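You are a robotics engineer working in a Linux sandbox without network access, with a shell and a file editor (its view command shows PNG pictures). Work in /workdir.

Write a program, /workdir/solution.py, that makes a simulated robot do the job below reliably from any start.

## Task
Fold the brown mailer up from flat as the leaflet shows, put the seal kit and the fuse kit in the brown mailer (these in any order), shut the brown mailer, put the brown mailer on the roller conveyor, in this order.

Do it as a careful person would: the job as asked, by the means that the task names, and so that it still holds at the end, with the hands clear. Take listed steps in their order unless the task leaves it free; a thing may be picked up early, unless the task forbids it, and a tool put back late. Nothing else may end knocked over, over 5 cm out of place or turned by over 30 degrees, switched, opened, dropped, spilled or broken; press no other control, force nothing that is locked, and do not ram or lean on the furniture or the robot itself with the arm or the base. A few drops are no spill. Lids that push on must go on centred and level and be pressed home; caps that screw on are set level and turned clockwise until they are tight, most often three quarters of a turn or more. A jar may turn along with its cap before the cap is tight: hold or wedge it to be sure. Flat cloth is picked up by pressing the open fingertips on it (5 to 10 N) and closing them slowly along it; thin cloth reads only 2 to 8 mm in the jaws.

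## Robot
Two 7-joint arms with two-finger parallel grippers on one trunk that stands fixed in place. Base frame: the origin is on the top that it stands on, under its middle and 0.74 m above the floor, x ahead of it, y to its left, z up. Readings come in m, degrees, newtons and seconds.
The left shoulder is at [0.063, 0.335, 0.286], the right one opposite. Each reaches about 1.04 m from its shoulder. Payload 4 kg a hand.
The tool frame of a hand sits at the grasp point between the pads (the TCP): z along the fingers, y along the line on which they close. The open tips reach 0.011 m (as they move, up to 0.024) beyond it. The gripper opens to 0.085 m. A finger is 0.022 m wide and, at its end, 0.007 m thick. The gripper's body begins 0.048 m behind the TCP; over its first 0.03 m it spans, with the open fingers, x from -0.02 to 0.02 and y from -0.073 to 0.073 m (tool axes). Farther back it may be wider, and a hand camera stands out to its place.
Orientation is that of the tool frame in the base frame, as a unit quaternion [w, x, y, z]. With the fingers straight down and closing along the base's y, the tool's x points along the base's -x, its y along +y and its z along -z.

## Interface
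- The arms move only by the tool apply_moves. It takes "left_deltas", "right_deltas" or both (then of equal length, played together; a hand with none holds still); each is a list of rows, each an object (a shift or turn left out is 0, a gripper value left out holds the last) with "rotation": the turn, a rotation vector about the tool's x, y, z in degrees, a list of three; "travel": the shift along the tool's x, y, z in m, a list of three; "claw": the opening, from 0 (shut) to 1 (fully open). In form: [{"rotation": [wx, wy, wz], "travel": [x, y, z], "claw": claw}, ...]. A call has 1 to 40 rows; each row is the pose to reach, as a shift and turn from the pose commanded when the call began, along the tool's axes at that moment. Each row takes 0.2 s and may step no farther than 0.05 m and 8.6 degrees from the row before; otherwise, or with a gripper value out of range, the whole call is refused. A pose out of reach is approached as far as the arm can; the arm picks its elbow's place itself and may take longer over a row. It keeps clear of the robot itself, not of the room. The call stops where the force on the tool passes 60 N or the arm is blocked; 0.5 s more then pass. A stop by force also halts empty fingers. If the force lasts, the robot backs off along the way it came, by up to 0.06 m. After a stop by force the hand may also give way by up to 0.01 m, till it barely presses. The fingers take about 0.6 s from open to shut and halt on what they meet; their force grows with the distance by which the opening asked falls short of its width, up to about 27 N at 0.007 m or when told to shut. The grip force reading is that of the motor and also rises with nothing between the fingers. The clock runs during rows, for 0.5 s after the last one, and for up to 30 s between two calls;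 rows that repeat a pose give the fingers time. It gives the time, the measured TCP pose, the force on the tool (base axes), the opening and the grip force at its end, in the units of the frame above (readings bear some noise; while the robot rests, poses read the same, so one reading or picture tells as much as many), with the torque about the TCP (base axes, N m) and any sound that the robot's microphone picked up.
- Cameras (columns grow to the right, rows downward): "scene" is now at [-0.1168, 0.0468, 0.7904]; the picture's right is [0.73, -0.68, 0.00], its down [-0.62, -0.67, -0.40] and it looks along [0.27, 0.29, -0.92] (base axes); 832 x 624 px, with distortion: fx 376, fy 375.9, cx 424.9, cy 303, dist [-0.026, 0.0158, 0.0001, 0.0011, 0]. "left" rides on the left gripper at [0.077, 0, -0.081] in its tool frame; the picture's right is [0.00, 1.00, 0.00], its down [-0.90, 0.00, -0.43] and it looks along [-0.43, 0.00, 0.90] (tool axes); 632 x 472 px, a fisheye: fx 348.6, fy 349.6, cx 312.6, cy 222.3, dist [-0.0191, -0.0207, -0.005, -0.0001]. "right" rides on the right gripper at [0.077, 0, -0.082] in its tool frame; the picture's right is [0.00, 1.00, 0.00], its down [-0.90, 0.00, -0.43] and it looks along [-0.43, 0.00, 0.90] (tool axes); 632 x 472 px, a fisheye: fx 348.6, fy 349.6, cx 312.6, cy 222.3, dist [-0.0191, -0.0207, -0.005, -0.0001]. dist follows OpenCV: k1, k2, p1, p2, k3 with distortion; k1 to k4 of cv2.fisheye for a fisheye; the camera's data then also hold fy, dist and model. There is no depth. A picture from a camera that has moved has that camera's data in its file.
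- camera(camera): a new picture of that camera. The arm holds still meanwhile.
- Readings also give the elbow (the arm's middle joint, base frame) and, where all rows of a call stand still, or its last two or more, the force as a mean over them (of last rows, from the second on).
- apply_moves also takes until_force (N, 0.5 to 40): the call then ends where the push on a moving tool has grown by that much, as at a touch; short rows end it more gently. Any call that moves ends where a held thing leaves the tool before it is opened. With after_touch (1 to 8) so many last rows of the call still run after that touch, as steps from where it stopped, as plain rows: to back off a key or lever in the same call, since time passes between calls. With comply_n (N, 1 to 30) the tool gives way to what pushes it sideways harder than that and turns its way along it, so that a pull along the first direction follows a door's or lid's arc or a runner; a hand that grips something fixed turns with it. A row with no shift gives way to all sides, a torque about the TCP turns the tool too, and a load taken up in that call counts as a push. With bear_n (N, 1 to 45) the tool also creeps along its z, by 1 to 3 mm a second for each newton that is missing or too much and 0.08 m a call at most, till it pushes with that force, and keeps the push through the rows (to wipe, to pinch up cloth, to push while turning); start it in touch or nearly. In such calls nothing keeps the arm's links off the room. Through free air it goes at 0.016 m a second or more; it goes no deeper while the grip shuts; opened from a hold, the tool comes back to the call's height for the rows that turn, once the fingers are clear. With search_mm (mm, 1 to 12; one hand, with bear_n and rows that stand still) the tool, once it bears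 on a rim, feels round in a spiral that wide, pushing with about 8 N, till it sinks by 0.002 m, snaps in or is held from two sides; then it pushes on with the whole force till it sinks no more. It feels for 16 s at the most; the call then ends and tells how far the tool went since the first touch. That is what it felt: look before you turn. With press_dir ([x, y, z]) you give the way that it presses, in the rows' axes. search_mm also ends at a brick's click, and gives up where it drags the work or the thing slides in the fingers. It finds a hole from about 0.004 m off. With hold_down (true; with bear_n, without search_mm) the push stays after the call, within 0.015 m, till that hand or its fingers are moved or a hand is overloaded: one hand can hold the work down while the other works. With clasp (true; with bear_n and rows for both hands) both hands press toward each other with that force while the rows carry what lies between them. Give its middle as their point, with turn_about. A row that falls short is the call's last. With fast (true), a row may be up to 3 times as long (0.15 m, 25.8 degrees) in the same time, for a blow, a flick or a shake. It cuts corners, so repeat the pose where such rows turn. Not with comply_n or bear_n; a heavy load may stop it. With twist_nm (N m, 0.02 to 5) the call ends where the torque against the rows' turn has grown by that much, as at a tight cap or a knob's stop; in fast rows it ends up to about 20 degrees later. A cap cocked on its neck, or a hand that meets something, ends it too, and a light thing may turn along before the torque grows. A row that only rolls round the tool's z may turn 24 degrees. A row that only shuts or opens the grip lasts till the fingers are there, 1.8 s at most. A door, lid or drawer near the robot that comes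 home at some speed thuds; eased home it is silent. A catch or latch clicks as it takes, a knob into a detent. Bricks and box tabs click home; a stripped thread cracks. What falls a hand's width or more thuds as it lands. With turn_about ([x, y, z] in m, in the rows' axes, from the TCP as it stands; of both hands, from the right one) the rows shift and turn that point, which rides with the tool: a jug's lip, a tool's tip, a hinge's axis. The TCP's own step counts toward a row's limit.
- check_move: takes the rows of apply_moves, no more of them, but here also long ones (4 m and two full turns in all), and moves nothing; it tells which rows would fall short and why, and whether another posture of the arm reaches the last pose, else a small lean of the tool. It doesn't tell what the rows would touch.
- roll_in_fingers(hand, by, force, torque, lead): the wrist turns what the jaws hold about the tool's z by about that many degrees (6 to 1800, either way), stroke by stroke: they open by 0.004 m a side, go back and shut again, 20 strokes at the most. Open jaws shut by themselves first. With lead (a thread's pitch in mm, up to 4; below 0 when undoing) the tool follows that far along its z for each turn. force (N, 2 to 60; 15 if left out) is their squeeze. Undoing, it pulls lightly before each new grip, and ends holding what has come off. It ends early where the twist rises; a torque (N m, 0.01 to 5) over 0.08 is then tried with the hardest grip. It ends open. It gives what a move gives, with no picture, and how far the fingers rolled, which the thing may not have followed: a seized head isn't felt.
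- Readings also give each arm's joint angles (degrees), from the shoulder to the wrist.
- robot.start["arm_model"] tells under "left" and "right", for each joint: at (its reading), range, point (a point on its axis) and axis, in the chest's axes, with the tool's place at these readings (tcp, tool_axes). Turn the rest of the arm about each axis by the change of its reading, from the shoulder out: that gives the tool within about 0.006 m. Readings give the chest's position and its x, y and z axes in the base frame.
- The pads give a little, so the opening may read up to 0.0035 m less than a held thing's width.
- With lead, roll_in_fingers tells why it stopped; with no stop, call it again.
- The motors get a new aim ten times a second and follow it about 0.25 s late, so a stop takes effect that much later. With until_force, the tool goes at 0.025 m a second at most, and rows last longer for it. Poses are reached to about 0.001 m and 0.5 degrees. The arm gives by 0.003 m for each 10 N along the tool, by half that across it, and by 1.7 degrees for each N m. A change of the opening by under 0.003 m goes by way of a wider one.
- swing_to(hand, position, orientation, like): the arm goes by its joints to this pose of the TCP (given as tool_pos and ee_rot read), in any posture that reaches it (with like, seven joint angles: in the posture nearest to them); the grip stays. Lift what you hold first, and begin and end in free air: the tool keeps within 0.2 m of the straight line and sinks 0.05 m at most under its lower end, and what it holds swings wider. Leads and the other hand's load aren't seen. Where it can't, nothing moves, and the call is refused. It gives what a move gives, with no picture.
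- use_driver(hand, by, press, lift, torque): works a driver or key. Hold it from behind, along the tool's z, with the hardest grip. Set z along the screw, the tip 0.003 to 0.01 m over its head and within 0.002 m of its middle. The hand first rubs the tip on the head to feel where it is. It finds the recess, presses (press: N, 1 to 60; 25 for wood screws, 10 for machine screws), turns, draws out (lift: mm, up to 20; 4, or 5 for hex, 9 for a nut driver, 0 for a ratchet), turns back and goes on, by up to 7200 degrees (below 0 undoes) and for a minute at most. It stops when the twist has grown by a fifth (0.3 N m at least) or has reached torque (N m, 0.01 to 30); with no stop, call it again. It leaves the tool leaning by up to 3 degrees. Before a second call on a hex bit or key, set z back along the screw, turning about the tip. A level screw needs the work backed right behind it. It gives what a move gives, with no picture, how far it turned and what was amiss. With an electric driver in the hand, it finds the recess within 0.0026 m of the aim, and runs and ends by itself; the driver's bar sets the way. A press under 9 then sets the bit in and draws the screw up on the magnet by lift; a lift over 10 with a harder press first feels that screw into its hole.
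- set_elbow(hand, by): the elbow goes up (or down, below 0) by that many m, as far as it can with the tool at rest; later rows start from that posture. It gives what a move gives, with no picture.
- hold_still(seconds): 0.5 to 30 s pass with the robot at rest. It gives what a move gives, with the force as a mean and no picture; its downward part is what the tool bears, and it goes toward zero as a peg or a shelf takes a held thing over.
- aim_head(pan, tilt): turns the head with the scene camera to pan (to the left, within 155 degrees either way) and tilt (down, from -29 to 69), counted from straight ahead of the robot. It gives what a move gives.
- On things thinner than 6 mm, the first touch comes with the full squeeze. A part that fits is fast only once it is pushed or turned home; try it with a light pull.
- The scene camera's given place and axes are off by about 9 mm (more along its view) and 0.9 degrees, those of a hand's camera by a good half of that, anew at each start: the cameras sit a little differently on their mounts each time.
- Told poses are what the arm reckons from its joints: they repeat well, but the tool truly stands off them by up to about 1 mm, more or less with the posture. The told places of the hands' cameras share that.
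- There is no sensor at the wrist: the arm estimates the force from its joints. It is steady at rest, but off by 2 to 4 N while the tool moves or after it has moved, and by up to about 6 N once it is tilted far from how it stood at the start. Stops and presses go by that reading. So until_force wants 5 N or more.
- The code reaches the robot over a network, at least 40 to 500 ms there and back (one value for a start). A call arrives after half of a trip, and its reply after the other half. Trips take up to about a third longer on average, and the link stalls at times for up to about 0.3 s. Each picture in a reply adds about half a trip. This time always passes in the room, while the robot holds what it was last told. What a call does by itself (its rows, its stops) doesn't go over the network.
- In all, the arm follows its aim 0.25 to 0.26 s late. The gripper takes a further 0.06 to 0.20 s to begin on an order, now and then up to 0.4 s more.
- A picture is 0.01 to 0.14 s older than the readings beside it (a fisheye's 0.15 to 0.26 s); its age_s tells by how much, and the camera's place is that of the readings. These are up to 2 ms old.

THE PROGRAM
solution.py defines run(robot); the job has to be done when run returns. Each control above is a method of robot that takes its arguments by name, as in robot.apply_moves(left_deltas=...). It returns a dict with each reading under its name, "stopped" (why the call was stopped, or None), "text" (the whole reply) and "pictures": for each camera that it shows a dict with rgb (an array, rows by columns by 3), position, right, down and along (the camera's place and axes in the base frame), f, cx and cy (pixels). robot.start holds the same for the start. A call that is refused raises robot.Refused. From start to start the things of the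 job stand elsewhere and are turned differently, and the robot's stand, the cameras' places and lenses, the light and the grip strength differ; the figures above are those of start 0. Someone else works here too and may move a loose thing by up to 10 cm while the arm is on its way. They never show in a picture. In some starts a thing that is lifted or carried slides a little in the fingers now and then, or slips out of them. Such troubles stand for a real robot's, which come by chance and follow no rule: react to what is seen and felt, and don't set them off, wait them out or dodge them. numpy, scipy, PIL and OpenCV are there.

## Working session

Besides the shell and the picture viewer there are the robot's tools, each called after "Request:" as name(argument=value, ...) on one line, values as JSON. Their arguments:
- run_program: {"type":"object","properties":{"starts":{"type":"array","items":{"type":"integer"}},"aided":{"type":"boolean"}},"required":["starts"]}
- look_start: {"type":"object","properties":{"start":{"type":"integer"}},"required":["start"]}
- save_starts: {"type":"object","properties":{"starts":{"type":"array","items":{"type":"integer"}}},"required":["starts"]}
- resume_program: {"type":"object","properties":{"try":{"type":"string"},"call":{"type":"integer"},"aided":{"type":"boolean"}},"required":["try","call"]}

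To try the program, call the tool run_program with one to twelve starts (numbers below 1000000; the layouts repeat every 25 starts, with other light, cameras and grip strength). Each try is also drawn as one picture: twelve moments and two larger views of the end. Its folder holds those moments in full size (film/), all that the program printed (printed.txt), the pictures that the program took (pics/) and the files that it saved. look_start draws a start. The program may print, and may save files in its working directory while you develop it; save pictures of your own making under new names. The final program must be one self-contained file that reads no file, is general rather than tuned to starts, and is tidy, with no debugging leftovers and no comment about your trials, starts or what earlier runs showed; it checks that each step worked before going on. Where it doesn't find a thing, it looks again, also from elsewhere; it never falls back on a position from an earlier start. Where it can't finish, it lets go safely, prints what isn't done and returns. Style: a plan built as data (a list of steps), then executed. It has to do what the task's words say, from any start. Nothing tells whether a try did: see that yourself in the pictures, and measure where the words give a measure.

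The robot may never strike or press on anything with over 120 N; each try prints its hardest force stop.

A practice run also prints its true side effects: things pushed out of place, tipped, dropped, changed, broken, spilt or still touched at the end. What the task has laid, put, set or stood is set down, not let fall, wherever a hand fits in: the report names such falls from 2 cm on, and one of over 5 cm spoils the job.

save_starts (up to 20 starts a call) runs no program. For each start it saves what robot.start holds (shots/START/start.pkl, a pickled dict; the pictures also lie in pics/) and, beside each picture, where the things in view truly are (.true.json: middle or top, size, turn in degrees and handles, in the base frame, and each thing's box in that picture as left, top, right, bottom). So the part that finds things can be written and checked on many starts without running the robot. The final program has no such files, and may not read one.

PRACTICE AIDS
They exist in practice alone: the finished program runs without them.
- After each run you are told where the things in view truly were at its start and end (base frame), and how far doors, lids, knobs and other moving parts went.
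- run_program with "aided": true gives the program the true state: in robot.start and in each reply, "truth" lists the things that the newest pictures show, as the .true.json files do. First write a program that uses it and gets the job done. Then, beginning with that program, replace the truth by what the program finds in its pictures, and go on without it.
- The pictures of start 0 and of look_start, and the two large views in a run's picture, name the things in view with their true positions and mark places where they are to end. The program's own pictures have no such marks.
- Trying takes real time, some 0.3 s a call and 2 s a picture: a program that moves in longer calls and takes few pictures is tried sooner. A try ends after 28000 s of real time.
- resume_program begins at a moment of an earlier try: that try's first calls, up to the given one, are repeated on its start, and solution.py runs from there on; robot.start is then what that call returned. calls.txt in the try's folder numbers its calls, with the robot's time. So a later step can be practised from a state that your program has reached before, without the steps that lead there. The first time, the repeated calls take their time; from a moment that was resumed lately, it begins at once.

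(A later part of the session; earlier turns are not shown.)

```bash
cd /workdir; cat s/a_core.py s/b_model.py
```

```text
"""Folds a mailer up from its flat blank, packs two kits in it, shuts it and sets it on the conveyor.

Lengths are in metres and angles in degrees. The mailer's frame has its origin under the middle of the
floor panel, x along its length and y toward the lid; `side` (+1 or -1) names the end at +x or -x.
"""
import itertools
from typing import NamedTuple

import cv2
import numpy as np
from scipy.optimize import least_squares
from scipy.spatial.transform import Rotation


class Trouble(Exception):
    """A step did not have its effect."""


def expect(condition, complaint):
    if not condition:
        raise Trouble(complaint)


# ---------------------------------------------------------------- geometry

X, Y, UP = np.eye(3)


def vec(*values):
    return np.array(values, float)


def unit(v):
    return np.asarray(v, float) / np.linalg.norm(v)


def turn(axis, angle):
    return Rotation.from_rotvec(unit(axis) * np.radians(angle)).as_matrix()


def turn_between(a, b):
    """The rotation vector that takes the axes a to the axes b, in the axes a."""
    return np.degrees(Rotation.from_matrix(a.T @ b).as_rotvec())


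def polar(angle, radius=1.0):
    return radius * vec(np.cos(np.radians(angle)), np.sin(np.radians(angle)))


def wrap(angle):
    return (angle + 180) % 360 - 180


def axes(fingers, camera):
    """Tool axes from the way the fingers point and the side that the camera is on."""
    z = unit(fingers)
    x = unit(camera - z * (camera @ z))
    return np.column_stack([x, np.cross(z, x), z])


class Frame(NamedTuple):
    """A place and heading on the table."""
    x: float
    y: float
    yaw: float

    @property
    def axes(self):
        return turn(UP, self.yaw)

    def point(self, *local):
        return vec(self.x, self.y, 0) + self.axes @ vec(*local)

    def way(self, *local):
        return self.axes @ vec(*local)

    def child(self, x, y, yaw=0.0):
        return Frame(*self.point(x, y, 0)[:2], self.yaw + yaw)

    def toward(self, other, part):
        return Frame(*(vec(*self) + part * vec(other.x - self.x, other.y - self.y, wrap(other.yaw - self.yaw))))

    def near(self, other, distance, angle):
        return np.hypot(self.x - other.x, self.y - other.y) < distance and abs(wrap(self.yaw - other.yaw)) < angle

    def down(self, camera, lean_x=0.0, lean_y=0.0):
        """Tool axes with the fingers down, the camera toward `camera` and the wrist leaning toward x and y."""
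        lean = Rotation.from_rotvec(np.radians([-lean_y, lean_x, 0])).as_matrix()
        return self.axes @ lean @ axes(-UP, camera)


# ---------------------------------------------------------------- the hands and arms

HANDS = ("left", "right")
OTHER = {"left": "right", "right": "left"}
SIGN = {"left": 1, "right": -1}
OPENING = 0.085
FINGER_HALF_WIDTH = 0.011
FINGER_THICKNESS = 0.007
UPPER_ARM, FOREARM, WRIST_TO_TCP = 0.4208, 0.3143, 0.3095
JOINT_LIMITS = vec(175, 126, 175, 145, 175, 117, 175)
SWING_HEIGHT = 0.30


class Pose(NamedTuple):
    p: np.ndarray
    axes: np.ndarray
    claw: float

    def shifted(self, shift):
        return self._replace(p=self.p + shift)

    def backed(self, distance):
        return self.shifted(-distance * self.axes[:, 2])

    def opened(self, claw):
        return self._replace(claw=claw)

    @property
    def tip(self):
        return self.p + self.axes[:, 2] * finger_reach(self.claw)


def finger_reach(claw):
    """How far the fingertips stand beyond the TCP at this opening."""
    return np.sqrt(0.0575 ** 2 - (0.0426 * claw - 0.0056) ** 2) - 0.033


def tip_at(point, tool, claw, x=0.0, y=0.0):
    """The pose that brings the spot (x, y) of the plane through the fingertips to `point`."""
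    return Pose(point - tool @ vec(x, y, finger_reach(claw)), tool, claw)


def shoulder(hand):
    return vec(0.06, 0.33 * SIGN[hand], 0.2857)


def posture(hand, pose):
    """Joint angles, elbow and wrist for a pose, with the elbow up; None where it is out of reach."""
    start, wrist = shoulder(hand), pose.p - pose.axes[:, 2] * WRIST_TO_TCP
    span = np.linalg.norm(wrist - start)
    if not UPPER_ARM - FOREARM < span < UPPER_ARM + FOREARM:
        return None
    line = (wrist - start) / span
    along = (UPPER_ARM ** 2 - FOREARM ** 2 + span ** 2) / (2 * span)
    elbow = start + line * along + unit(UP - line * line[2]) * np.sqrt(UPPER_ARM ** 2 - along ** 2)
    heading = np.degrees(np.arctan2(line[1], line[0]))
    link, angles = turn(UP, heading), [heading]
    upper, fore = link.T @ (elbow - start), link.T @ (wrist - elbow)
    raised, bent = np.degrees(np.arctan2(upper[0], upper[2])), np.degrees(np.arctan2(fore[0], fore[2]))
    angles += [raised, 0, (bent - raised) % 360]
    link = link @ turn(Y, bent)
    z = link.T @ pose.axes[:, 2]
    angles += [np.degrees(np.arctan2(z[1], z[0])), np.degrees(np.arccos(np.clip(z[2], -1, 1)))]
    x = (link @ turn(UP, angles[4]) @ turn(Y, angles[5])).T @ -pose.axes[:, 0]
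    angles.append(np.degrees(np.arctan2(x[1], x[0])))
    s = SIGN[hand]
    return vec(*angles) * vec(-s, 1, s, 1, s, 1, s), elbow, wrist


def arm_balls(hand, pose, elbow, wrist):
    """Balls (x, y, z, radius) that cover a hand and its arm."""
    jaw, knuckle = OPENING / 2 * pose.claw, 0.042 + 0.013 * pose.claw
    local = [(0, s * y, z, r) for s in (1, -1)
             for y, z, r in ((jaw + 0.004, 0.01, 0.012), (jaw + 0.015, -0.015, 0.016), (knuckle, -0.055, 0.021))]
    local += [(0, 0, -z, 0.043) for z in (0.09, 0.14, 0.2, 0.26)]
    local += [(0.083, 0, -0.093, 0.024), (-0.038, 0, -0.095, 0.02), (0.058, 0.018, -0.147, 0.034), (0.058, -0.018, -0.147, 0.034)]
    local = np.array(local)
    links = np.vstack([np.linspace(wrist, elbow, 6), np.linspace(elbow, shoulder(hand), 7)[1:5]])
    return np.vstack([np.column_stack([pose.p + local[:, :3] @ pose.axes.T, local[:, 3]]),
                      np.column_stack([links, np.full(len(links), 0.047)])])


# Upright posts of the robot: x, y, radius, bottom, top.
POSTS = [(0, 0, 0.046, 0, 0.09), (-0.005, 0, 0.028, 0, 0.9), (0.04, 0, 0.028, 0.08, 0.1), (-0.07, 0, 0.032, 0, 0.03),
         (0.06, 0.33, 0.047, 0, 0.3), (0.06, -0.33, 0.047, 0, 0.3)]


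def leeway(hand, pose):
    """The least room that a pose leaves to the robot's posts and to the joints' ends (2 mm a degree)."""
    found = posture(hand, pose)
    if found is None:
        return -1.0
    angles, elbow, wrist = found
    x, y, z, radius = arm_balls(hand, pose, elbow, wrist).T
    rooms = [0.002 * np.min(JOINT_LIMITS - abs(angles)), 0.002 * (angles[3] - 15)]
    for px, py, thick, bottom, top in POSTS:
        beside = np.hypot(x - px, y - py) - thick
        beyond = np.maximum(0, np.maximum(z - top, bottom - z))
        rooms.append(np.min(np.where(beyond > 0, np.hypot(np.maximum(beside, 0), beyond), beside) - radius))
    return min(rooms)


def path_leeway(hand, poses):
    """The least leeway along a path; none where a joint would have to wrap round."""
    least = min(leeway(hand, pose) for pose in poses)
    if least > -1 and np.abs(np.diff([posture(hand, pose)[0] for pose in poses], axis=0)).max() > 150:
        return -0.5
    return least


class Arms:
    """Moves the hands through poses given in the base frame and keeps the latest readings."""

    def __init__(self, robot):
        self.robot, self.reading, self.sounds, self.aim = robot, dict(robot.start), "", {}
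        for hand in HANDS:
            self.aim[hand] = self.measured(hand, min(1.0, self.width(hand) / OPENING))

    def note(self, reply):
        self.reading.update(reply)
        self.sounds += str(reply.get("heard") or "")
        return reply.get("stopped")

    def measured(self, hand, claw=None):
        w, x, y, z = self.reading[hand + "_ee_rot"]
        return Pose(vec(*self.reading[hand + "_tool_pos"]), Rotation.from_quat([x, y, z, w]).as_matrix(),
                    self.aim[hand].claw if claw is None else claw)

    def width(self, hand):
        return self.reading[hand + "_width"]

    def force(self, hand):
        return vec(*self.reading[hand + "_force"])

    def rows(self, hand, poses, step=0.03, twist=7.0):
        """The poses with as many between them as keep each row within `step` and `twist`."""
        rows, last = [], self.aim[hand]
        for pose in poses:
            spin = turn_between(last.axes, pose.axes)
            count = max(1, int(np.ceil(max(np.linalg.norm(pose.p - last.p) / step, np.linalg.norm(spin) / twist))))
            rows += [Pose(last.p + t * (pose.p - last.p), last.axes @ Rotation.from_rotvec(np.radians(t * spin)).as_matrix(),
                          last.claw + t * (pose.claw - last.claw)) for t in np.arange(1, count + 1) / count]
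            last = pose
        return rows

    def deltas(self, hand, rows):
        start = self.aim[hand]
        return [{"travel": (start.axes.T @ (row.p - start.p)).tolist(), "rotation": turn_between(start.axes, row.axes).tolist(),
                 "claw": float(np.clip(row.claw, 0, 1))} for row in rows]

    def play(self, paths, **options):
        """Runs rows for one hand or both; returns why they were stopped, if they were."""
        count = max(map(len, paths.values()))
        for first in range(0, count, 40):
            part = {hand: (rows + rows[-1:] * count)[first:min(count, first + 40)] for hand, rows in paths.items()}
            stopped = self.note(self.robot.apply_moves(**{hand + "_deltas": self.deltas(hand, rows) for hand, rows in part.items()}, **options))
            for hand, rows in part.items():
                fell_short = np.linalg.norm(self.measured(hand).p - rows[-1].p) > 0.03
                self.aim[hand] = self.measured(hand, rows[-1].claw) if stopped or fell_short or "bear_n" in options else rows[-1]
            if stopped:
                return stopped
        return None

    def move(self, hand, *poses, step=0.03, twist=7.0, pause=0):
        """Goes through the poses, and on from there where a flap that slid off the fingers ended the call."""
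        poses += poses[-1:] * pause
        for _ in range(4):
            rows = self.rows(hand, poses, step, twist)
            stopped = self.play({hand: rows})
            if not stopped:
                break
            expect("left the tool" in stopped, f"the {hand} hand was stopped: {stopped}")
            poses = tuple(rows[int(np.argmin([np.linalg.norm(row.p - self.aim[hand].p) for row in rows])):])
        expect(np.linalg.norm(self.aim[hand].p - poses[-1].p) < 0.005, f"the {hand} hand did not get where it was sent")

    def feel(self, hand, pose, force=6):
        """Moves slowly toward a pose; tells whether something was touched on the way."""
        return bool(self.play({hand: self.rows(hand, [pose], step=0.002)}, until_force=force))

    def bear(self, hand, force):
        """Presses down with a hand and leaves it pressing."""
        pose = self.aim[hand]
        self.play({hand: [pose] * 5}, bear_n=force, hold_down=True, press_dir=(pose.axes.T @ -UP).tolist())

    def settle(self, hand):
        """Takes the measured pose for the commanded one and returns to the aim, so that no drift is left."""
        goal = self.aim[hand]
        self.move(hand, goal, goal)
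        self.aim[hand] = self.measured(hand)
        self.move(hand, goal, goal)

    def wait(self, seconds):
        self.note(self.robot.hold_still(seconds=seconds))

    @staticmethod
    def overhead(hand, pose):
        """A pose above the given one, high enough to swing from and within the arm's reach."""
        pose = pose.shifted(UP * max(0, SWING_HEIGHT - pose.tip[2]))
        while np.linalg.norm(pose.backed(WRIST_TO_TCP).p - shoulder(hand)) > UPPER_ARM + FOREARM - 0.02:
            pose = pose.shifted(0.01 * unit((shoulder(hand) - pose.p) * vec(1, 1, 0)))
        return pose

    def travel(self, hand, goal):
        """Goes up, over by the joints, which puts the elbow up again, and down to the goal."""
        start, end = self.overhead(hand, self.aim[hand]), self.overhead(hand, goal)
        self.move(hand, start.opened(goal.claw) if self.aim[hand].tip[2] > 0.2 else start, step=0.045)
        x, y, z, w = Rotation.from_matrix(end.axes).as_quat()
        like = np.clip(posture(hand, end)[0], 2 - JOINT_LIMITS, JOINT_LIMITS - 2)
        try:
            stopped = self.note(self.robot.swing_to(hand=hand, position=end.p.tolist(), orientation=[w, x, y, z], like=like.tolist()))
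        except self.robot.Refused as refusal:
            raise Trouble(f"the {hand} arm found no way: {refusal}")
        self.aim[hand] = self.measured(hand)
        expect(not stopped, f"the {hand} arm was stopped: {stopped}")
        self.move(hand, end, goal, step=0.045)

    def rest(self, hand):
        """Takes a hand out of the way, to its own side."""
        goal = Pose(vec(0.36, 0.46 * SIGN[hand], 0.34), axes(-UP, X), self.aim[hand].claw)
        if np.linalg.norm(self.aim[hand].p - goal.p) > 0.02:
            self.travel(hand, goal)


# ---------------------------------------------------------------- the mailer

CARD = 0.003
FLOOR_X, FLOOR_Y = 0.088, 0.054
WALL, LID, TUCK = 0.0585, 0.1048, 0.052
SIDE_WALL, RIM, INNER_WALL = 0.059, 0.0067, 0.0558
EAR_X, WING_X = 0.085, 0.0765
DOUBLE_WALL = 0.0097
```

```bash
cd /workdir; cat s/c_fold.py s/d_pack.py s/dev.py s/exp.py
```

```text
# ---------------------------------------------------------------- folding

# Card keeps about 0.6 of a fold that is held for a while, so each crease is taken well beyond its place.
CREASE_SECONDS = 15
ROLL_Y = -0.015
LEDGE_CLAW = 0.55
LEDGE_OFFSET = OPENING / 2 * LEDGE_CLAW + FINGER_THICKNESS / 2


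def on_panel(lengths, angles):
    """Reach, height and slope at the end of a chain of panels, on the outer face of the last one."""
    slopes = np.cumsum(angles)
    reach, height = sum(polar(slope, length) for length, slope in zip(lengths, slopes))
    down, out = polar(slopes[-1], CARD / 2)
    return reach + out, CARD / 2 + height - down, slopes[-1]


def press_down(arms, hand, point, tool, claw, force=35):
    """Sets the fingertips on a point of the mailer and leaves them pressing there."""
    above = tip_at(point + 0.009 * UP, tool, claw)
    arms.travel(hand, above.backed(0.1))
    arms.move(hand, above.backed(0.07))
    touched_early = arms.feel(hand, above, 8)
    expect(not touched_early and arms.feel(hand, above.shifted(-0.022 * UP)), "the holding hand did not land where it should")
    arms.bear(hand, force)


def let_go(arms, hand):
    """Takes a pressing hand off the mailer."""
    pose = arms.measured(hand).shifted(0.015 * UP)
    arms.move(hand, pose, pose)
    arms.aim[hand] = arms.measured(hand)
    arms.move(hand, pose.backed(0.11))


class Flap:
    """A flat flap that one hand lifts off the table: it lies along -y of `hinge` and is `length` long."""

    def __init__(self, arms, hand, hinge, length):
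        self.arms, self.hand, self.hinge, self.length = arms, hand, hinge, length
        self.tool = hinge.down(-Y)
        self.first = np.sign(self.tool[:, 1] @ hinge.way(1, 0, 0))

    def finger(self, which, reach, height, lean=0.0, roll=0.0, yaw=0.0):
        """The pose that has the leading edge of a fingertip (+1, -1, or 0 for between them) at this spot."""
        tool = turn(self.hinge.way(1, 0, 0), lean) @ turn(self.hinge.way(0, -1, 0), roll) @ turn(UP, yaw) @ self.tool
        return tip_at(self.hinge.point(which * LEDGE_OFFSET, -reach, height), tool, LEDGE_CLAW,
                      -FINGER_HALF_WIDTH, which * self.first * LEDGE_OFFSET)

    def get_under(self):
        """One fingertip pushes on the cut edge and raises it by friction; the other slips in below."""
        arms, hand, edge = self.arms, self.hand, self.length
        arms.travel(hand, self.finger(1, edge + 0.008, 0.08, yaw=6))
        arms.move(hand, self.finger(1, edge + 0.008, 0.006, yaw=6))
        arms.settle(hand)
        arms.feel(hand, self.finger(1, edge + 0.008, -0.003, yaw=6), 5)
        low = max(arms.measured(hand).tip[2], -0.001) + 0.0005
        expect(low < 0.0027, "the fingers came down on the flap, not beside it")
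        beside = self.finger(1, edge + 0.008, low, yaw=6)
        arms.move(hand, beside, beside, self.finger(1, edge - 0.003, low, yaw=6), step=0.003)
        edge -= 0.0035
        arms.move(hand, self.finger(1, edge, low + 0.0095, roll=9, yaw=6), self.finger(1, edge, low + 0.0095, roll=9),
                  self.finger(-1, edge, low + 0.001, roll=9, yaw=-6), step=0.002, twist=2)

    def lifting(self, reach, height, lean, progress, depth):
        """A pose with the second finger `depth` under the edge; the hand comes square as `progress` goes to 1."""
        left = 1 - min(1.0, progress)
        pose = self.finger(-1, reach - 0.003 * left, height, lean, 9 * left, -6 * left)
        return pose.backed(-depth)


def raise_front_wall(arms, box, hand):
    flap = Flap(arms, hand, box.child(0, -FLOOR_Y), WALL)
    flap.get_under()
    arms.move(hand, *[flap.lifting(*(polar(a, WALL) + vec(0, CARD / 2)), min(22, 0.6 * (a - 10)), (a - 10) / 30, 0.009)
                      for a in range(20, 71, 10)], step=0.004, twist=3)

    def pushing(angle):
        return flap.finger(0, *on_panel([0.047], [angle])[:2], lean=22)

    arms.move(hand, *map(pushing, np.linspace(80, 157, 12)))
    arms.wait(CREASE_SECONDS)
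    arms.move(hand, *map(pushing, np.linspace(150, 70, 8)), pushing(70).shifted(0.08 * UP))


def raise_back_wall(arms, box, hand):
    """Lifts the wall by the far end of the lid, lets it sink back, and then folds it over from low behind."""
    flap = Flap(arms, hand, box.child(0, FLOOR_Y, 180), WALL + LID + TUCK - 0.0003)
    flap.get_under()

    def lifting(angle, depth):
        reach, height, slope = on_panel((WALL, LID, TUCK), (angle, min(0.42 * angle, 13), min(0.12 * angle, 3)))
        lean = min(1.2 * slope, 35)
        if slope < 90 - lean:
            return flap.lifting(reach, height + CARD / 2, lean, slope / 16, depth)
        return flap.lifting(*(vec(reach, height) - polar(slope, depth)), lean, 1, 0)

    arms.move(hand, *[lifting(a, 0.011 + 0.0001 * a) for a in (4, 8, 12, 16, 20, 25, 30, 35, *np.linspace(40, 98, 9))], step=0.02, twist=3)
    arms.move(hand, *[lifting(a, 0.02) for a in np.linspace(90, 20, 8)])

    def pushing(angle, radius=0.046):
        reach, height, _ = on_panel([radius], [angle])
        tool = turn(flap.hinge.way(1, 0, 0), np.interp(angle, (60, 150), (43, 35))) @ flap.tool
        return tip_at(flap.hinge.point(0, -reach, height), tool, 0, -FINGER_HALF_WIDTH)

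    arms.move(hand, pushing(20, 0.22), pushing(7, 0.17), pushing(28), step=0.015)
    arms.move(hand, *map(pushing, np.linspace(32, 166, 28)))
    arms.wait(CREASE_SECONDS)
    arms.move(hand, *map(pushing, np.linspace(160, 55, 10)), pushing(25, 0.06), pushing(8, 0.17), pushing(15, 0.25), pushing(40, 0.31))


def fold_ears(arms, box, hand, side):
    """Swings the two ears of one end inward, pushing low down with the shut fingers."""
    def at(x, y, z):
        return tip_at(box.point(side * x, y, z), box.down(-Y, side * np.interp(y, (0.03, 0.08), (45, 25))), 0)

    def pushing(wall, angle):
        cos, sin = polar(angle)
        off = CARD / 2 + 0.005 * abs(sin) + FINGER_HALF_WIDTH * abs(cos)
        return at(EAR_X + 0.038 * cos + off * sin, wall * (FLOOR_Y - 0.038 * sin + off * cos), 0.009)

    arms.travel(hand, at(0.155, -0.07, 0.1))
    for wall in (-1, 1):
        arms.move(hand, at(0.155, wall * 0.06, 0.03), at(0.145, wall * 0.1, 0.02), at(0.113, wall * 0.1, 0.009))
        arms.move(hand, *[pushing(wall, a) for a in np.linspace(-20, 155, 22)], pause=15)
        arms.move(hand, *[pushing(wall, a) for a in np.linspace(155, 70, 8)], at(0.14, 0, 0.02))
    arms.move(hand, at(0.15, 0, 0.1))


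def raise_side(arms, box, hand, side):
    """Stands the outer wall up against the ears and breaks the two creases at its top."""
    length = SIDE_WALL + RIM + INNER_WALL + 0.002
    flap = Flap(arms, hand, box.child(side * FLOOR_X, 0, 90 * side), length)
    flap.get_under()
    arms.move(hand, *[flap.lifting(*(polar(a, length) + vec(0, CARD / 2)), min(a / 2, 15), a / 20, 0.012)
                      for a in (8, 12, 16, 20, 30, 40, 50, 60, 70)], step=0.008, twist=3)
    folds = ((80, 0, 0.047), (90, 0, 0.047), (93, 10, 0.047), (93, 25, 0.047), (93, 45, 0.047), (93, 60, 0.04),
             (93, 70, 0.03), (93, 80, 0.022), (93, 90, 0.018))
    arms.move(hand, *[flap.finger(0, *on_panel((SIDE_WALL, RIM, out), (wall, top / 2, top / 2))[:2], lean=15)
                      for wall, top, out in folds], step=0.005, pause=2)
    pose = arms.aim[hand]
    arms.move(hand, *[pose.shifted(box.way(side * x, 0, z)) for x, z in ((0, 0.04), (0.03, 0.06), (0.09, 0.06))], step=0.01)


def roll_side(arms, box, hand, side):
    """With the jaws astride the wall, combs the inner wall down and pinches it against the outer one."""
    outside = FLOOR_X + CARD / 2

    def astride(x, z, lean, gap, back=0.0):
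        tool = box.down(Y, lean * side)
        inner = np.sign(tool[:, 1] @ box.way(-side, 0, 0))
        return tip_at(box.point(side * x, ROLL_Y, z), tool, gap / OPENING, 0, inner * (gap / 2 + back))

    def folding(wall, top, out, clear=0.0):
        reach, height, slope = on_panel((SIDE_WALL, RIM, out), (wall, top / 2, top / 2))
        return astride(FLOOR_X + reach + clear, height + clear, 15, 0.06, np.interp(slope, (150, 180), (FINGER_THICKNESS, 0)))

    arms.travel(hand, folding(45, 50, 0.04, 0.04))
    arms.move(hand, folding(45, 50, 0.04), folding(60, 60, 0.04), folding(75, 70, 0.035), folding(88, 80, 0.03), step=0.008)
    comb = ((0.06, 0.064, 15, 0.105), (0.062, 0.06, 14, 0.094), (0.062, 0.054, 9, 0.09), (0.06, 0.044, 4, outside),
            (0.059, 0.034, 0, outside), (0.058, 0.014, 0, outside))
    arms.move(hand, *[astride(x, z, lean, outer - x) for x, z, lean, outer in comb], step=0.003)
    for z, gap in ((0.015, 0.024), (0.016, 0.016), (0.017, 0.008), (0.018, 0)):
        held = max(min(gap + 0.004, arms.width(hand)), DOUBLE_WALL)
        arms.move(hand, astride(outside - held, z, 0, held).opened(gap / OPENING), step=0.003, pause=2)
    expect(0.007 < arms.width(hand) < 0.013, "the inner wall did not come down against the outer one")


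def latch_side(arms, box, hand, side):
    """Strokes the pinched inner wall down, and presses on its rim, till the tabs click into the floor."""
    tool = box.down(Y)

    def astride(z, gap):
        return tip_at(box.point(side * (FLOOR_X + CARD / 2 - DOUBLE_WALL / 2), ROLL_Y, z), tool, DOUBLE_WALL / OPENING).opened(gap / OPENING)

    def on_rim(z):
        return tip_at(box.point(side * 0.079, ROLL_Y, z), tool, 0)

    arms.sounds = ""
    for _ in range(3):
        arms.move(hand, astride(0.009, 0), step=0.002, pause=2)
        arms.move(hand, astride(0.009, 0.005), astride(0.007, 0.005), astride(0.007, 0.008), step=0.001, pause=3)
        DEBUG('stroke', hand)
        arms.move(hand, astride(0.012, 0.03), pause=2)
        arms.move(hand, astride(0.085, 0.03))
        arms.move(hand, on_rim(0.085), pause=2)
        arms.move(hand, on_rim(0.066), on_rim(0.053), step=0.003, pause=2)
        DEBUG('rim', hand)
        arms.move(hand, on_rim(0.085))
        if arms.sounds.count("click") >= 2:
            return
        arms.move(hand, astride(0.085, 0.05), pause=1)
        arms.move(hand, astride(0.018, 0.05), astride(0.018, 0), pause=4)
    raise Trouble("the tabs did not click home")


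def slide(arms, box, stops):
    """Takes the front wall between the fingers of the hand that is best placed and slides the mailer through the stops."""
    def pinching(grip, frame, z=0.03, claw=0.0):
        _, along, camera, lean = grip
        tool = frame.down(camera * X, lean, -1)
        return tip_at(frame.point(along, -FLOOR_Y - 0.0005, 0.03), tool, claw).backed((z - 0.03) / -tool[2, 2])

    frames = [a.toward(b, t) for a, b in zip([box] + stops, stops) for t in np.linspace(0, 1, 12)]
    grip = max(itertools.product(HANDS, (-0.05, -0.025, 0.025, 0.05), (1, -1), (0, -12, 12)),
               key=lambda g: path_leeway(g[0], [pinching(g, f, claw=0.4) for f in frames]) - abs(g[3]) / 4000)
    hand = grip[0]
    arms.rest(OTHER[hand])
    arms.travel(hand, pinching(grip, box, 0.09, 0.4))
    arms.move(hand, pinching(grip, box, claw=0.4))
    arms.move(hand, pinching(grip, box), pause=3)
    expect(0.001 < arms.width(hand) < 0.005, "the front wall is not between the fingers")
    arms.move(hand, *[pinching(grip, f) for f in frames], step=0.012, twist=4)
    arms.move(hand, pinching(grip, stops[-1], claw=0.4), pause=2)
    arms.move(hand, pinching(grip, stops[-1], 0.11, 0.4))
    return hand


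class Lid(NamedTuple):
    """The lid's axes when it is `angle` forward of upright: across it, off its inner face, and along it."""
    box: Frame
    angle: float

    def way(self, across, off, along):
        return self.box.axes @ turn(X, self.angle) @ vec(across, -off, along)

    def point(self, across, off, along):
        return self.box.point(0, FLOOR_Y + 0.001, CARD / 2 + WALL) + self.way(across, off, along)


def front_finger_at(lid, point, tool, gap, back):
    """The pose with a spot of the fingertip that is before the lid, `back` behind its pad, at `point`."""
    front = np.sign(tool[:, 1] @ lid.way(0, 1, 0))
    return tip_at(point, tool, gap / OPENING, 0, front * (gap / 2 + back))


def crease_wing(arms, box, hand, side, lid_angle, gap):
    """From the side, one finger swings the wing round; then the jaws press it back onto the lid."""
    def pose(angle, out, off, opening, back=0.0):
        lid = Lid(box, angle)
        cos, sin = polar(35)
        tool = axes(-lid.way(side * cos, 0, sin), lid.way(side * sin, 0, -cos))
        return front_finger_at(lid, lid.point(side * (WING_X + out), off, 0.058), tool, opening, back)

    def swinging(angle):
        out, off = polar(angle, 0.034) + polar(angle - 90, 0.002)
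        out += 0.006 * np.sin(np.radians(angle))
        return pose(lid_angle + np.interp(angle, (0, 60, 120), (0, 8, 5)), out, off, np.interp(angle, (0, 70), (0.005, 0.06)),
                    np.interp(angle, (60, 120), (FINGER_THICKNESS, 0)))

    arms.travel(hand, pose(lid_angle, 0.11, -0.022, 0.005))
    arms.move(hand, pose(lid_angle, 0.034, -0.022, 0.005), step=0.015)
    for a in (0, 30, 60, 90, 115):
        arms.move(hand, *[swinging(x) for x in np.linspace(max(0, a - 25), a, 4)], step=0.006)
        DEBUG('wing %d' % a, hand)
    arms.move(hand, swinging(135), pose(lid_angle, -0.027, 0.02, 0.03), step=0.004)
    DEBUG('wing 135', hand)
    arms.move(hand, pose(lid_angle, -0.027, gap - CARD / 2, gap), step=0.003, pause=3)
    DEBUG('wing shut', hand)
    return pose


def crease_tuck(arms, lid, hand, side, gap):
    """While the other hand holds the lid, one finger swings the tuck flap round; then the jaws press it onto the lid."""
    tool = axes(-lid.way(0, 0, 1), lid.way(side, 0, 0))

    def pose(out, off, opening, back=0.0):
        return front_finger_at(lid, lid.point(side * 0.005, off, LID + out), tool, opening, back)

    def swinging(angle):
        out, off = polar(angle, 0.038) + polar(angle - 90, 0.002)
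        return pose(out, off, np.interp(angle, (0, 70), (0.005, 0.06)), np.interp(angle, (60, 120), (FINGER_THICKNESS, 0)))

    arms.travel(hand, pose(0.09, -0.022, 0.005))
    arms.move(hand, pose(0.038, -0.022, 0.005), step=0.015)
    for a in (0, 30, 60, 90, 115):
        arms.move(hand, *[swinging(x) for x in np.linspace(max(0, a - 25), a, 4)], step=0.006)
        DEBUG('tuck %d' % a, hand, OTHER[hand])
    arms.move(hand, swinging(135), pose(-0.03, 0.022, 0.032), step=0.004)
    DEBUG('tuck 135', hand, OTHER[hand])
    arms.move(hand, pose(-0.03, gap - CARD / 2, gap), step=0.003, pause=3)
    DEBUG('tuck shut', hand, OTHER[hand])
    return pose


def shut_lid(arms, box, hand, side):
    """One finger pushes the lid over while the other keeps the tuck flap inside the front wall."""
    tool = box.down(-side * X)
    rear = np.sign(tool[:, 1] @ box.way(0, 1, 0))

    def pushing(angle, along, gap, clear=0.0):
        return tip_at(Lid(box, angle).point(-side * 0.012, -CARD / 2 - clear, along), tool, gap / OPENING, 0, rear * gap / 2)

    def at_ridge(angle, clear=0.0):
        ridge = pushing(angle, LID, 0.07)
        return ridge.shifted(box.way(0, clear, -0.02))

    arms.travel(hand, at_ridge(-45, 0.012).shifted(0.08 * UP))
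    arms.move(hand, at_ridge(-45, 0.012))
    arms.move(hand, *map(at_ridge, np.linspace(-45, 0, 8)), step=0.006)
    DEBUG('lid 0', hand)
    for angle, along, gap in ((15, 0.083, 0.066), (30, 0.076, 0.062), (42, 0.066, 0.06), (50, 0.06, 0.06), (56, 0.056, 0.06), (62, 0.054, 0.059), (68, 0.054, 0.057)):
        arms.move(hand, pushing(angle, along, gap), step=0.004)
        DEBUG('lid %d' % angle, hand)
    for angle, along, gap in ((68, 0.054, 0.08), (78, 0.075, 0.07), (86, 0.085, 0.07), (91, 0.085, 0.07)):
        arms.move(hand, pushing(angle, along, gap), step=0.004)
        DEBUG('lid %d' % angle, hand)
    arms.wait(3)
    arms.move(hand, arms.aim[hand].shifted(0.1 * UP), step=0.01)


# ---------------------------------------------------------------- moving things

class Grip(NamedTuple):
    """A way to take a kit across its width: the side of the camera, the lean and the shift along the kit."""
    hand: str
    camera: int
    lean: float
    shift: float

    def pose(self, kit, base, gap):
        """The hand's pose for a kit whose underside is at the height `base`."""
        height = base + 0.006 + FINGER_HALF_WIDTH * 0.7 * abs(np.sin(np.radians(self.lean)))
        return tip_at(kit.point(self.shift, 0, height), kit.down(self.camera * X, self.lean), gap / OPENING)


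def choose_grip(kit, width, targets, into_box):
    """The grip and target that leave most room both where the kit lies and where it goes."""
    def merit(choice):
        grip, target = choice
        room = min(0.025, *(leeway(grip.hand, grip.pose(frame, 0, width + 0.02)) for frame in (kit, target)))
        return room - abs(grip.lean) / 5000 - abs(grip.shift) / 4

    leans, shifts = ((0, -12, 12, -25), (0,)) if into_box else ((0, -15, 15, -30, 30, -42), (0, -0.02, 0.02))
    grips = [Grip(hand, camera, lean * camera, shift) for hand, camera, lean, shift in itertools.product(HANDS, (1, -1), leans, shifts)]
    best = max(itertools.product(grips, targets), key=merit)
    print('grip', best, round(merit(best), 3))
    return best


def take_kit(arms, grip, kit, width):
    hand, ready = grip.hand, grip.pose(kit, 0, width).opened((width + 0.02) / OPENING)
    arms.move(hand, ready.shifted(0.04 * UP))
    arms.move(hand, ready, step=0.01)
    arms.move(hand, ready.opened(0), pause=2)
    expect(abs(arms.width(hand) - width) < 0.006, "the kit is not between the fingers")
    arms.move(hand, ready.opened(0).shifted(0.05 * UP), step=0.012)


def put_kit(arms, grip, target, base, width):
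    hand, down = grip.hand, grip.pose(target, base, width).opened(0)
    arms.travel(hand, down.shifted(0.1 * UP))
    expect(abs(arms.width(hand) - width) < 0.006, "the kit slipped from the fingers")
    arms.move(hand, down.shifted(0.04 * UP))
    arms.feel(hand, down.shifted(-0.006 * UP), 5)
    print('put: above', round(arms.measured(hand).p[2] - down.p[2], 4), arms.force(hand))
    loose = arms.aim[hand].shifted(0.001 * UP).opened((width + 0.005) / OPENING)
    arms.move(hand, loose, pause=3)
    arms.move(hand, loose.shifted(0.1 * UP), step=0.015)


def drag(arms, hand, spot, shift):
    """Presses on the flat blank and draws it along; it follows by a bit under half of the stroke."""
    tools = [Frame(0, 0, yaw).down(X, lean) for yaw in range(0, 360, 45) for lean in (0, -20)]
    tool = max(tools, key=lambda t: min(0.03, path_leeway(hand, [tip_at(spot + k * shift, t, 0) for k in np.linspace(0, 1, 4)])) - t[2, 2] / 20)
    start = tip_at(spot, tool, 0)
    arms.travel(hand, start.shifted(0.02 * UP))
    expect(arms.feel(hand, start.shifted(-0.005 * UP)), "the fingers did not meet the blank")
    pose = arms.aim[hand]
    arms.play({hand: arms.rows(hand, [pose, pose.shifted(shift)], step=0.008)}, bear_n=8, press_dir=(tool.T @ -UP).tolist())
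    arms.move(hand, arms.aim[hand].shifted(0.05 * UP))


def clasping(box, base, toward, hand, squeeze):
    """The pose of a hand against its end of the shut mailer; the hand that is farther from the conveyor leans far out."""
    side = -SIGN[hand]
    tool = box.down(-side * X, side * (42 if side == toward else 10))
    return tip_at(box.point(side * (FLOOR_X + CARD / 2 - squeeze), 0, base + 0.036), tool, 0.6, FINGER_HALF_WIDTH)


def carry_to_conveyor(arms, box, goal, toward):
    """Clasps the mailer by its ends, lifts it round the arm's foot and sets it down on the rollers."""
    def both(*waypoints, step=0.015):
        count = [int(np.hypot(np.hypot(a[0].x - b[0].x, a[0].y - b[0].y), a[1] - b[1]) / step + abs(a[2] - b[2]) / 0.002) + 1
                 for a, b in zip(waypoints, waypoints[1:])]
        states = [(a[0].toward(b[0], t), a[1] + t * (b[1] - a[1]), a[2] + t * (b[2] - a[2]))
                  for a, b, n in zip(waypoints, waypoints[1:], count) for t in np.arange(1, n + 1) / n]
        return {hand: [clasping(frame, base, toward, hand, squeeze) for frame, base, squeeze in states] for hand in HANDS}

    for hand in HANDS:
        arms.travel(hand, clasping(box, 0.08, toward, hand, -0.02))
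        arms.move(hand, clasping(box, 0, toward, hand, -0.02))
    tight = 0.006
    arms.play(both((box, 0, -0.02), (box, 0, tight), (box, 0, tight)))
    DEBUG('clasp', *HANDS)
    via = [Frame(0.29, 0.12 * toward, box.yaw), Frame(0.3, 0.4 * toward, goal.yaw)]
    arms.play(both((box, 0, tight), (box, 0.03, tight), step=0.005))
    DEBUG('lifted', *HANDS)
    arms.play(both((box, 0.03, tight), (box, 0.18, tight), (via[0], 0.2, tight), (via[1], 0.2, tight), (goal, 0.16, tight), (goal, 0.075, tight)))
    DEBUG('over', *HANDS)
    touched = arms.play(both((goal, 0.075, tight), (goal, 0.03, tight), step=0.002), until_force=6)
    DEBUG('down', *HANDS)
    expect(touched, "the mailer did not meet the conveyor")
    base = np.mean([arms.aim[hand].p[2] - clasping(goal, 0, toward, hand, 0).p[2] for hand in HANDS])
    arms.play({hand: arms.rows(hand, [arms.aim[hand].shifted(goal.way(-SIGN[hand] * 0.025, 0, 0))], step=0.002) for hand in HANDS})
    arms.play({hand: arms.rows(hand, [clasping(goal, base + 0.1, toward, hand, -0.03)]) for hand in HANDS})


np.set_printoptions(suppress=True,precision=4,linewidth=200)
SHORT={'brown mailer ':'','left ':'L','right ':'R',' wall':'','front':'F','back':'B',' ear':'e','outer':'o','inner':'i','lid wing':'w','tuck flap':'tuck',' top':'t'}
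DEV={'known':{}}
def truth(cams):
    arms=DEV['arms']; d={}
    for c in cams:
        t=arms.robot.camera(camera=c).get('truth',[])
        if isinstance(t,dict): t=t.get('things',t)
        for x in t: d[x['name']]=x
    return d
def DEBUG(tag,*hands,cams=None):
    arms=DEV['arms']
    if DEV.get('mock'): return
    t=f"{tag} t={arms.reading['time']:.0f}"
    for h in hands:
        t+=f" |{h[0]} e={((arms.measured(h).p-arms.aim[h].p)*1000).round().astype(int)} F={arms.force(h).round().astype(int)} w={arms.width(h)}"
    d=truth(cams or hands[:1] or ('scene',)); m=d.get('brown mailer',{}); t+=f" | {m.get('centre')} {m.get('yaw')}"
    if m.get('tilt'): t+=f" tilt {m['tilt']}"
    for n,x in sorted(d.items()):
        if 'mailer' in n and 'now' in x:
            for a,c in SHORT.items(): n=n.replace(a,c)
            if abs(DEV['known'].get(n,0)-x['now'])>0.7: t+=f" {n}={x['now']:.0f}"; DEV['known'][n]=x['now']
    print(t,arms.sounds); return d
def true_frame(cams,name='brown mailer'):
    for c in cams:
        m=truth((c,)).get(name)
        if m: return Frame(*m['centre'][:2],m['yaw'])
def begin(robot):
    arms=DEV['arms']=Arms(robot); note=arms.note
    def noisy(reply):
        for k,v in reply.items():
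            if 'reach' in k or 'clear' in k or k=='heard': print('  !',round(reply.get('time',0)),k[:30],str(v)[:110])
        return note(reply)
    arms.note=noisy
    return arms
BACK=Frame(0.19,0.015,-45); S1=Frame(0.2,-0.005,-55); S2=Frame(0.2,0.005,-125); S3=Frame(0.185,0,-90)
def S4(m): return Frame(0.2,-0.04*m,-90+30*m)
KITS={'seal kit':0.052,'fuse kit':0.046}
PARK={1:[(0.165,-0.262),(0.175,-0.345)],-1:[(0.175,0.345),(0.30,0.345)]}
def hold_far(arms,box,hand,side): press_down(arms,hand,box.point(-0.04*side,0,CARD),box.down(-side*X,-10*side),0)
def free(arms,worker): arms.rest(worker); let_go(arms,OTHER[worker]); arms.rest(OTHER[worker])
def s_front(arms,box,hand):
    press_down(arms,OTHER[hand],box.point(0,0.025,CARD),box.down(Y,0,11),1,30); raise_front_wall(arms,box,hand); DEBUG('front',hand); free(arms,hand)
def s_back(arms,box,hand='left'):
    press_down(arms,OTHER[hand],box.point(0,-0.018,CARD),box.down(-Y,0,-15),1,30); raise_back_wall(arms,box,hand); DEBUG('back',hand); free(arms,hand)
def s_slide(arms,box,stops): hand=slide(arms,box,stops); DEBUG('slid',hand); arms.rest(hand)
def s_side(arms,box,side,ears,roll):
    hand='right' if side>0 else 'left'; hold_far(arms,box,OTHER[hand],side)
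    if ears: fold_ears(arms,box,hand,side); DEBUG('ears',hand)
    if roll:
        raise_side(arms,box,hand,side); DEBUG('up',hand); roll_side(arms,box,hand,side); DEBUG('roll',hand); latch_side(arms,box,hand,side)
    free(arms,hand)
def s_wing(arms,box,side,tuck,gap=0.012,lam=-43):
    hand='right' if side>0 else 'left'; other=OTHER[hand]; hold_far(arms,box,other,side); pose=crease_wing(arms,box,hand,side,lam,gap)
    held=lambda a: pose(a,-0.027,gap-CARD/2,gap)
    if tuck:
        let_go(arms,other); arms.rest(other)
        arms.move(hand,held(lam).opened(0),pause=2); arms.move(hand,*[pose(a,-0.027,0.0045,0.006).opened(0) for a in np.linspace(lam,-20,5)],step=0.005); DEBUG('lid up',hand)
        tp=crease_tuck(arms,Lid(box,-20),other,-side,0.008); arms.wait(CREASE_SECONDS)
        arms.move(other,tp(-0.03,0.06,0.075),pause=2); arms.move(other,tp(0.08,0.06,0.075)); DEBUG('tuck free',other); arms.rest(other)
        arms.move(hand,*[held(a).opened(0) for a in np.linspace(-20,lam,5)],step=0.005)
    else: arms.wait(CREASE_SECONDS)
    arms.move(hand,pose(lam,-0.027,0.06,0.08),step=0.006,pause=2); arms.move(hand,pose(lam,0.06,0.06,0.08),step=0.015); DEBUG('wing free',hand)
    arms.rest(hand)
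    if not tuck: let_go(arms,other); arms.rest(other)
def s_kit(arms,kit,width,targets,base,into):
    grip,target=choose_grip(kit,width,targets,into); arms.rest(OTHER[grip.hand])
    arms.travel(grip.hand,grip.pose(kit,0.1,width+0.02)); take_kit(arms,grip,kit,width); put_kit(arms,grip,target,base,width); return target,grip.hand
def s_shut(arms,box,m):
    holder='right' if m>0 else 'left'; hand=OTHER[holder]; tool=box.down(m*X,12*m)
    press_down(arms,holder,box.point(m*0.0925,-0.01,0.062),tool,0,20); shut_lid(arms,box,hand,m); DEBUG('shut',hand); free(arms,hand); DEBUG('end')
def s_park(arms,m,find):
    for (n,w),spot in zip(KITS.items(),PARK[m]): s_kit(arms,find(n),w,[Frame(*spot,y) for y in (0,180,20,200)],0,False)
    for h in HANDS: arms.rest(h)
def s_drag(arms,goal):
    for _ in range(8):
        box=true_frame(('scene',)); need=vec(goal[0]-box.x,goal[1]-box.y,0); print('drag',box)
        if np.linalg.norm(need)<0.012: break
        shift=need/0.45; shift*=min(1,0.16/np.linalg.norm(shift))
        hand='right' if box.y>0 else 'left'; drag(arms,hand,box.point(0,0,CARD)-0.27*shift,shift); arms.rest(hand)
    return box
def run(robot):
    arms=begin(robot); m=1; look=lambda n='brown mailer': true_frame(('scene','left','right'),n)
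    s_park(arms,m,look)
    box=s_drag(arms,(0.205,0.05))
    s_front(arms,box,'right')
    s_slide(arms,box,[Frame(0.21,0.03,20),BACK]); s_back(arms,BACK)
    s_slide(arms,look(),[S1]); s_side(arms,S1,1,1,0)
    s_slide(arms,look(),[Frame(0.215,0,-90),S2]); s_side(arms,S2,-1,1,1)
    s_slide(arms,look(),[Frame(0.215,0,-90),S1]); s_side(arms,S1,1,0,1)
    s_slide(arms,look(),[S3]); s_wing(arms,S3,1,0); s_wing(arms,S3,-1,1)
```

```bash
cd /workdir; cat w/mock.py w/m1.py w/mk w/sheet.py w/cam.py; cd w; python3 m1.py
```

```text
import sys,numpy as np,importlib.util
from scipy.spatial.transform import Rotation as Rot
sp=importlib.util.spec_from_file_location('S','/workdir/solution.py'); S=importlib.util.module_from_spec(sp); sp.loader.exec_module(S)
S.expect=lambda c,m:None; S.DEV['mock']=True
def board(b):  # leaflet of layout B, nearest case
    x,y,z,r=b.T; t=np.clip((x-0.345)*0.5+z*0.866,0,0.305); d=np.hypot(x-0.345-0.5*t,z-0.866*t)
    return np.min(np.hypot(d,np.maximum(0,np.maximum(y-0.08,-0.42-y)))-r)
class Mock:
    Refused=RuntimeError
    def __init__(s):
        s.P={h:S.Pose(S.vec(.36,.46*S.SIGN[h],.34),S.axes(-S.UP,S.X),0) for h in S.HANDS}; s.t=0; s.start=s.reply(); s.log={}; s.q={}
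    def reply(s,stop=None):
        r=dict(stopped=stop,time=s.t,text='',heard='click click')
        for h,p in s.P.items():
            x,y,z,w=Rot.from_matrix(p.axes).as_quat(); r.update({h+'_tool_pos':p.p,h+'_ee_rot':[w,x,y,z],h+'_width':max(.0097,p.claw*.085),h+'_force':[0,0,0]})
        return r
    def low(s,k,v): s.log[k]=min(s.log.get(k,9),v)
    def check(s,hs):
        B={}
        for h,p in s.P.items():
            f=S.posture(h,p)
            if f is None: s.low(h[0]+'.reach',-1); return
            B[h]=S.arm_balls(h,p,f[1],f[2])
            if h in hs:
                m=S.JOINT_LIMITS-abs(f[0]); 
                for j in (3,5,6): s.low(f'{h[0]}.J{j+1}',m[j]/1000)
                if h in s.q and abs(s.q[h]-f[0]).max()>100: s.low(h[0]+'.JUMP',-1)
                s.q[h]=f[0]; L=S.JOINT_LIMITS.copy(); S.JOINT_LIMITS+=999; s.low(h[0]+'.post',S.leeway(h,p)); S.JOINT_LIMITS[:]=L; s.low(h[0]+'.leaf',board(B[h]))
        a,b=B.values(); s.low('arms',(np.linalg.norm(a[:,None,:3]-b[None,:,:3],axis=2)-a[:,None,3]-b[None,:,3]).min())
    def apply_moves(s,left_deltas=None,right_deltas=None,until_force=None,**kw):
        D={h:d for h,d in (('left',left_deltas),('right',right_deltas)) if d}; P0=dict(s.P)
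        for k in range(len(next(iter(D.values())))):
            for h,d in D.items():
                p=P0[h]; s.P[h]=S.Pose(p.p+p.axes@d[k]['travel'],p.axes@Rot.from_rotvec(np.radians(d[k]['rotation'])).as_matrix(),d[k]['claw'])
            s.t+=.2; s.check(D)
            if until_force and s.P[h].tip[2]<0.002: return s.reply('touch')
        return s.reply()
    def swing_to(s,hand,position,orientation,like=None):
        w,x,y,z=orientation; s.P[hand]=S.Pose(np.array(position),Rot.from_quat([x,y,z,w]).as_matrix(),s.P[hand].claw); s.q.pop(hand,0); s.t+=4; return s.reply()
    def hold_still(s,seconds): s.t+=seconds; return s.reply()
    def show(s,tag):
        print(f'{tag:12s} t={s.t:4.0f}',' '.join(f'{k}={v*1000:.0f}' for k,v in sorted(s.log.items()) if v<(0.012 if '.J' in k else 0.035))); s.log={}
from mock import *
F=S.Frame; m=Mock(); a=S.begin(m); a.note=S.Arms.note.__get__(a)
S.s_front(a,F(0.205,0.05,112),'right'); m.show('front')
S.s_slide(a,F(0.205,0.05,112),[F(0.21,0.03,20),S.BACK]); m.show(f'slide')
S.s_back(a,S.BACK); m.show('back'); M=F(.215,0,-90)
for A,B in ((S.BACK,[S.S1]),(S.S1,[M,S.S2]),(S.S2,[M,S.S1]),(S.S1,[S.S3]),(S.S3,[S.S4(1)])): S.s_slide(a,A,B); m.show(f'sl{B[-1].yaw}')
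S.s_side(a,S.S1,1,1,0); m.show('ears+'); S.s_side(a,S.S1,1,0,1); m.show('roll+'); S.s_side(a,S.S2,-1,1,1); m.show('side-')
S.s_wing(a,S.S3,1,0); m.show('wing+'); S.s_wing(a,S.S3,-1,1); m.show('wing-')
for k in (1,-1):
  B=S.S4(k)
  for (n,w),spot in zip(S.KITS.items(),S.PARK[k]): S.s_kit(a,F(*spot,0),w,[B,B.child(0,0,180)],0.003,True); m.show('box kit')
  for h in S.HANDS: a.rest(h)
  S.s_shut(a,B,k); m.show('shut')
  for g in ((0.1,0.605),(0.22,0.56)) if k>0 else ((0.18,-0.56),):
    S.carry_to_conveyor(a,B,F(*g,-90+20*k),k); m.show('carry')
    for h in S.HANDS: a.rest(h)
    m.log={}
cd /workdir; cat s/a_*.py s/b_*.py s/c_*.py s/d_*.py s/dev.py s/exp.py 2>/dev/null > solution.py; python3 -m py_compile solution.py
import sys,glob
from PIL import Image, ImageDraw
# usage: sheet.py run pattern [scale] [cols] [from] [to]
run=sorted(glob.glob(f'runs/{sys.argv[1]}*'))[-1]; fs=sorted(glob.glob(f'{run}/{sys.argv[2]}.png'))
sc=float(sys.argv[3]) if len(sys.argv)>3 else 1; cols=int(sys.argv[4]) if len(sys.argv)>4 else 3
if len(sys.argv)>5: fs=fs[int(sys.argv[5]):int(sys.argv[6]) if len(sys.argv)>6 else None]
w,h=int(632*sc),int(472*sc)
W=Image.new('RGB',(w*cols,h*((len(fs)+cols-1)//cols)))
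for j,f in enumerate(fs):
    im=Image.open(f).convert('RGB').resize((w,h),Image.LANCZOS); ImageDraw.Draw(im).text((3,3),f.split('/')[-1],fill=(255,255,0)); W.paste(im,((j%cols)*w,(j//cols)*h))
W.save('w/a.png'); print(len(fs),W.size)
import numpy as np, cv2, json, pickle
from PIL import Image
def project(c,P):
    P=np.asarray(P,float); d=P-np.asarray(c['position'])
    x=d@np.asarray(c['right']); y=d@np.asarray(c['down']); z=d@np.asarray(c['along']); k=c['dist']
    if c['model']=='fisheye':
        r=np.hypot(x,y)+1e-12; t=np.arctan2(r,z); s=t*(1+k[0]*t**2+k[1]*t**4+k[2]*t**6+k[3]*t**8)/r; u,v=x*s,y*s; bad=t>1.25
    else:
        bad=z<0.02; z=np.where(bad,1,z); a,b=x/z,y/z; r2=a*a+b*b; g=1+k[0]*r2+k[1]*r2**2+k[4]*r2**3
        u=a*g+2*k[2]*a*b+k[3]*(r2+2*a*a); v=b*g+k[2]*(r2+2*b*b)+2*k[3]*a*b
    u=np.where(bad,-9,u)
    return np.stack([c['f']*u+c['cx'],c['fy']*v+c['cy']],-1)
def load(png):
    c=json.load(open(png[:-4]+'.json')); c['rgb']=np.array(Image.open(png).convert('RGB')); return c
def ortho(c,x0,x1,y0,y1,res,z=0):
    X,Y=np.meshgrid(np.arange(x1,x0,-res),np.arange(y1,y0,-res),indexing='ij')
    uv=project(c,np.stack([X,Y,0*X+z],-1)).astype(np.float32)
    return cv2.remap(c['rgb'],uv[...,0],uv[...,1],cv2.INTER_CUBIC)
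front        t=  61 arms=6 l.post=-5 r.J6=11 r.leaf=-3
slide        t=  86 
back         t= 162 arms=26 l.leaf=27 r.J4=7 r.post=28
sl-55        t= 178 
sl-125       t= 196 l.post=25
sl-55        t= 214 l.post=25
sl-90        t= 230 l.post=30
sl-60        t= 246 l.post=30
ears+        t= 300 l.J4=5 r.J4=3 r.leaf=-23
roll+        t= 376 arms=14 l.J4=5 r.J4=2 r.JUMP=-1000 r.leaf=-14
side-        t= 480 arms=14 l.J4=3 l.leaf=-20 r.J4=5
wing+        t= 537 l.J4=4 r.leaf=-6
wing-        t= 617 l.J4=3 r.J4=4
grip (Grip(hand='left', camera=1, lean=0, shift=0), Frame(x=0.2, y=-0.04, yaw=-60)) 0.025
put: above -0.004 [0. 0. 0.]
box kit      t= 638 arms=24 l.post=28
grip (Grip(hand='left', camera=1, lean=12, shift=0), Frame(x=0.2, y=-0.04, yaw=-60)) 0.023
put: above -0.006 [0. 0. 0.]
box kit      t= 661 arms=34 l.post=26
shut         t= 715 arms=20 l.J7=-5 l.JUMP=-1000 r.J4=5
carry        t= 754 l.J4=-2 l.J7=10 l.post=21 r.J4=10 r.J7=-4
carry        t= 801 l.J4=-2 l.post=21 r.J4=10 r.J7=-4
grip (Grip(hand='right', camera=1, lean=12, shift=0), Frame(x=0.2, y=0.04, yaw=-120)) 0.023
put: above -0.006 [0. 0. 0.]
box kit      t= 833 arms=34 r.J7=7 r.post=27
grip (Grip(hand='right', camera=1, lean=-12, shift=0), Frame(x=np.float64(0.2), y=np.float64(0.04), yaw=60)) 0.023
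put: above -0.006 [0. 0. 0.]
box kit      t= 856 arms=29 r.J7=7 r.post=27
shut         t= 910 arms=20 l.J4=5 r.J7=-5 r.JUMP=-1000
carry        t= 947 l.J4=10 l.J7=-4 r.J4=-2 r.post=21
```

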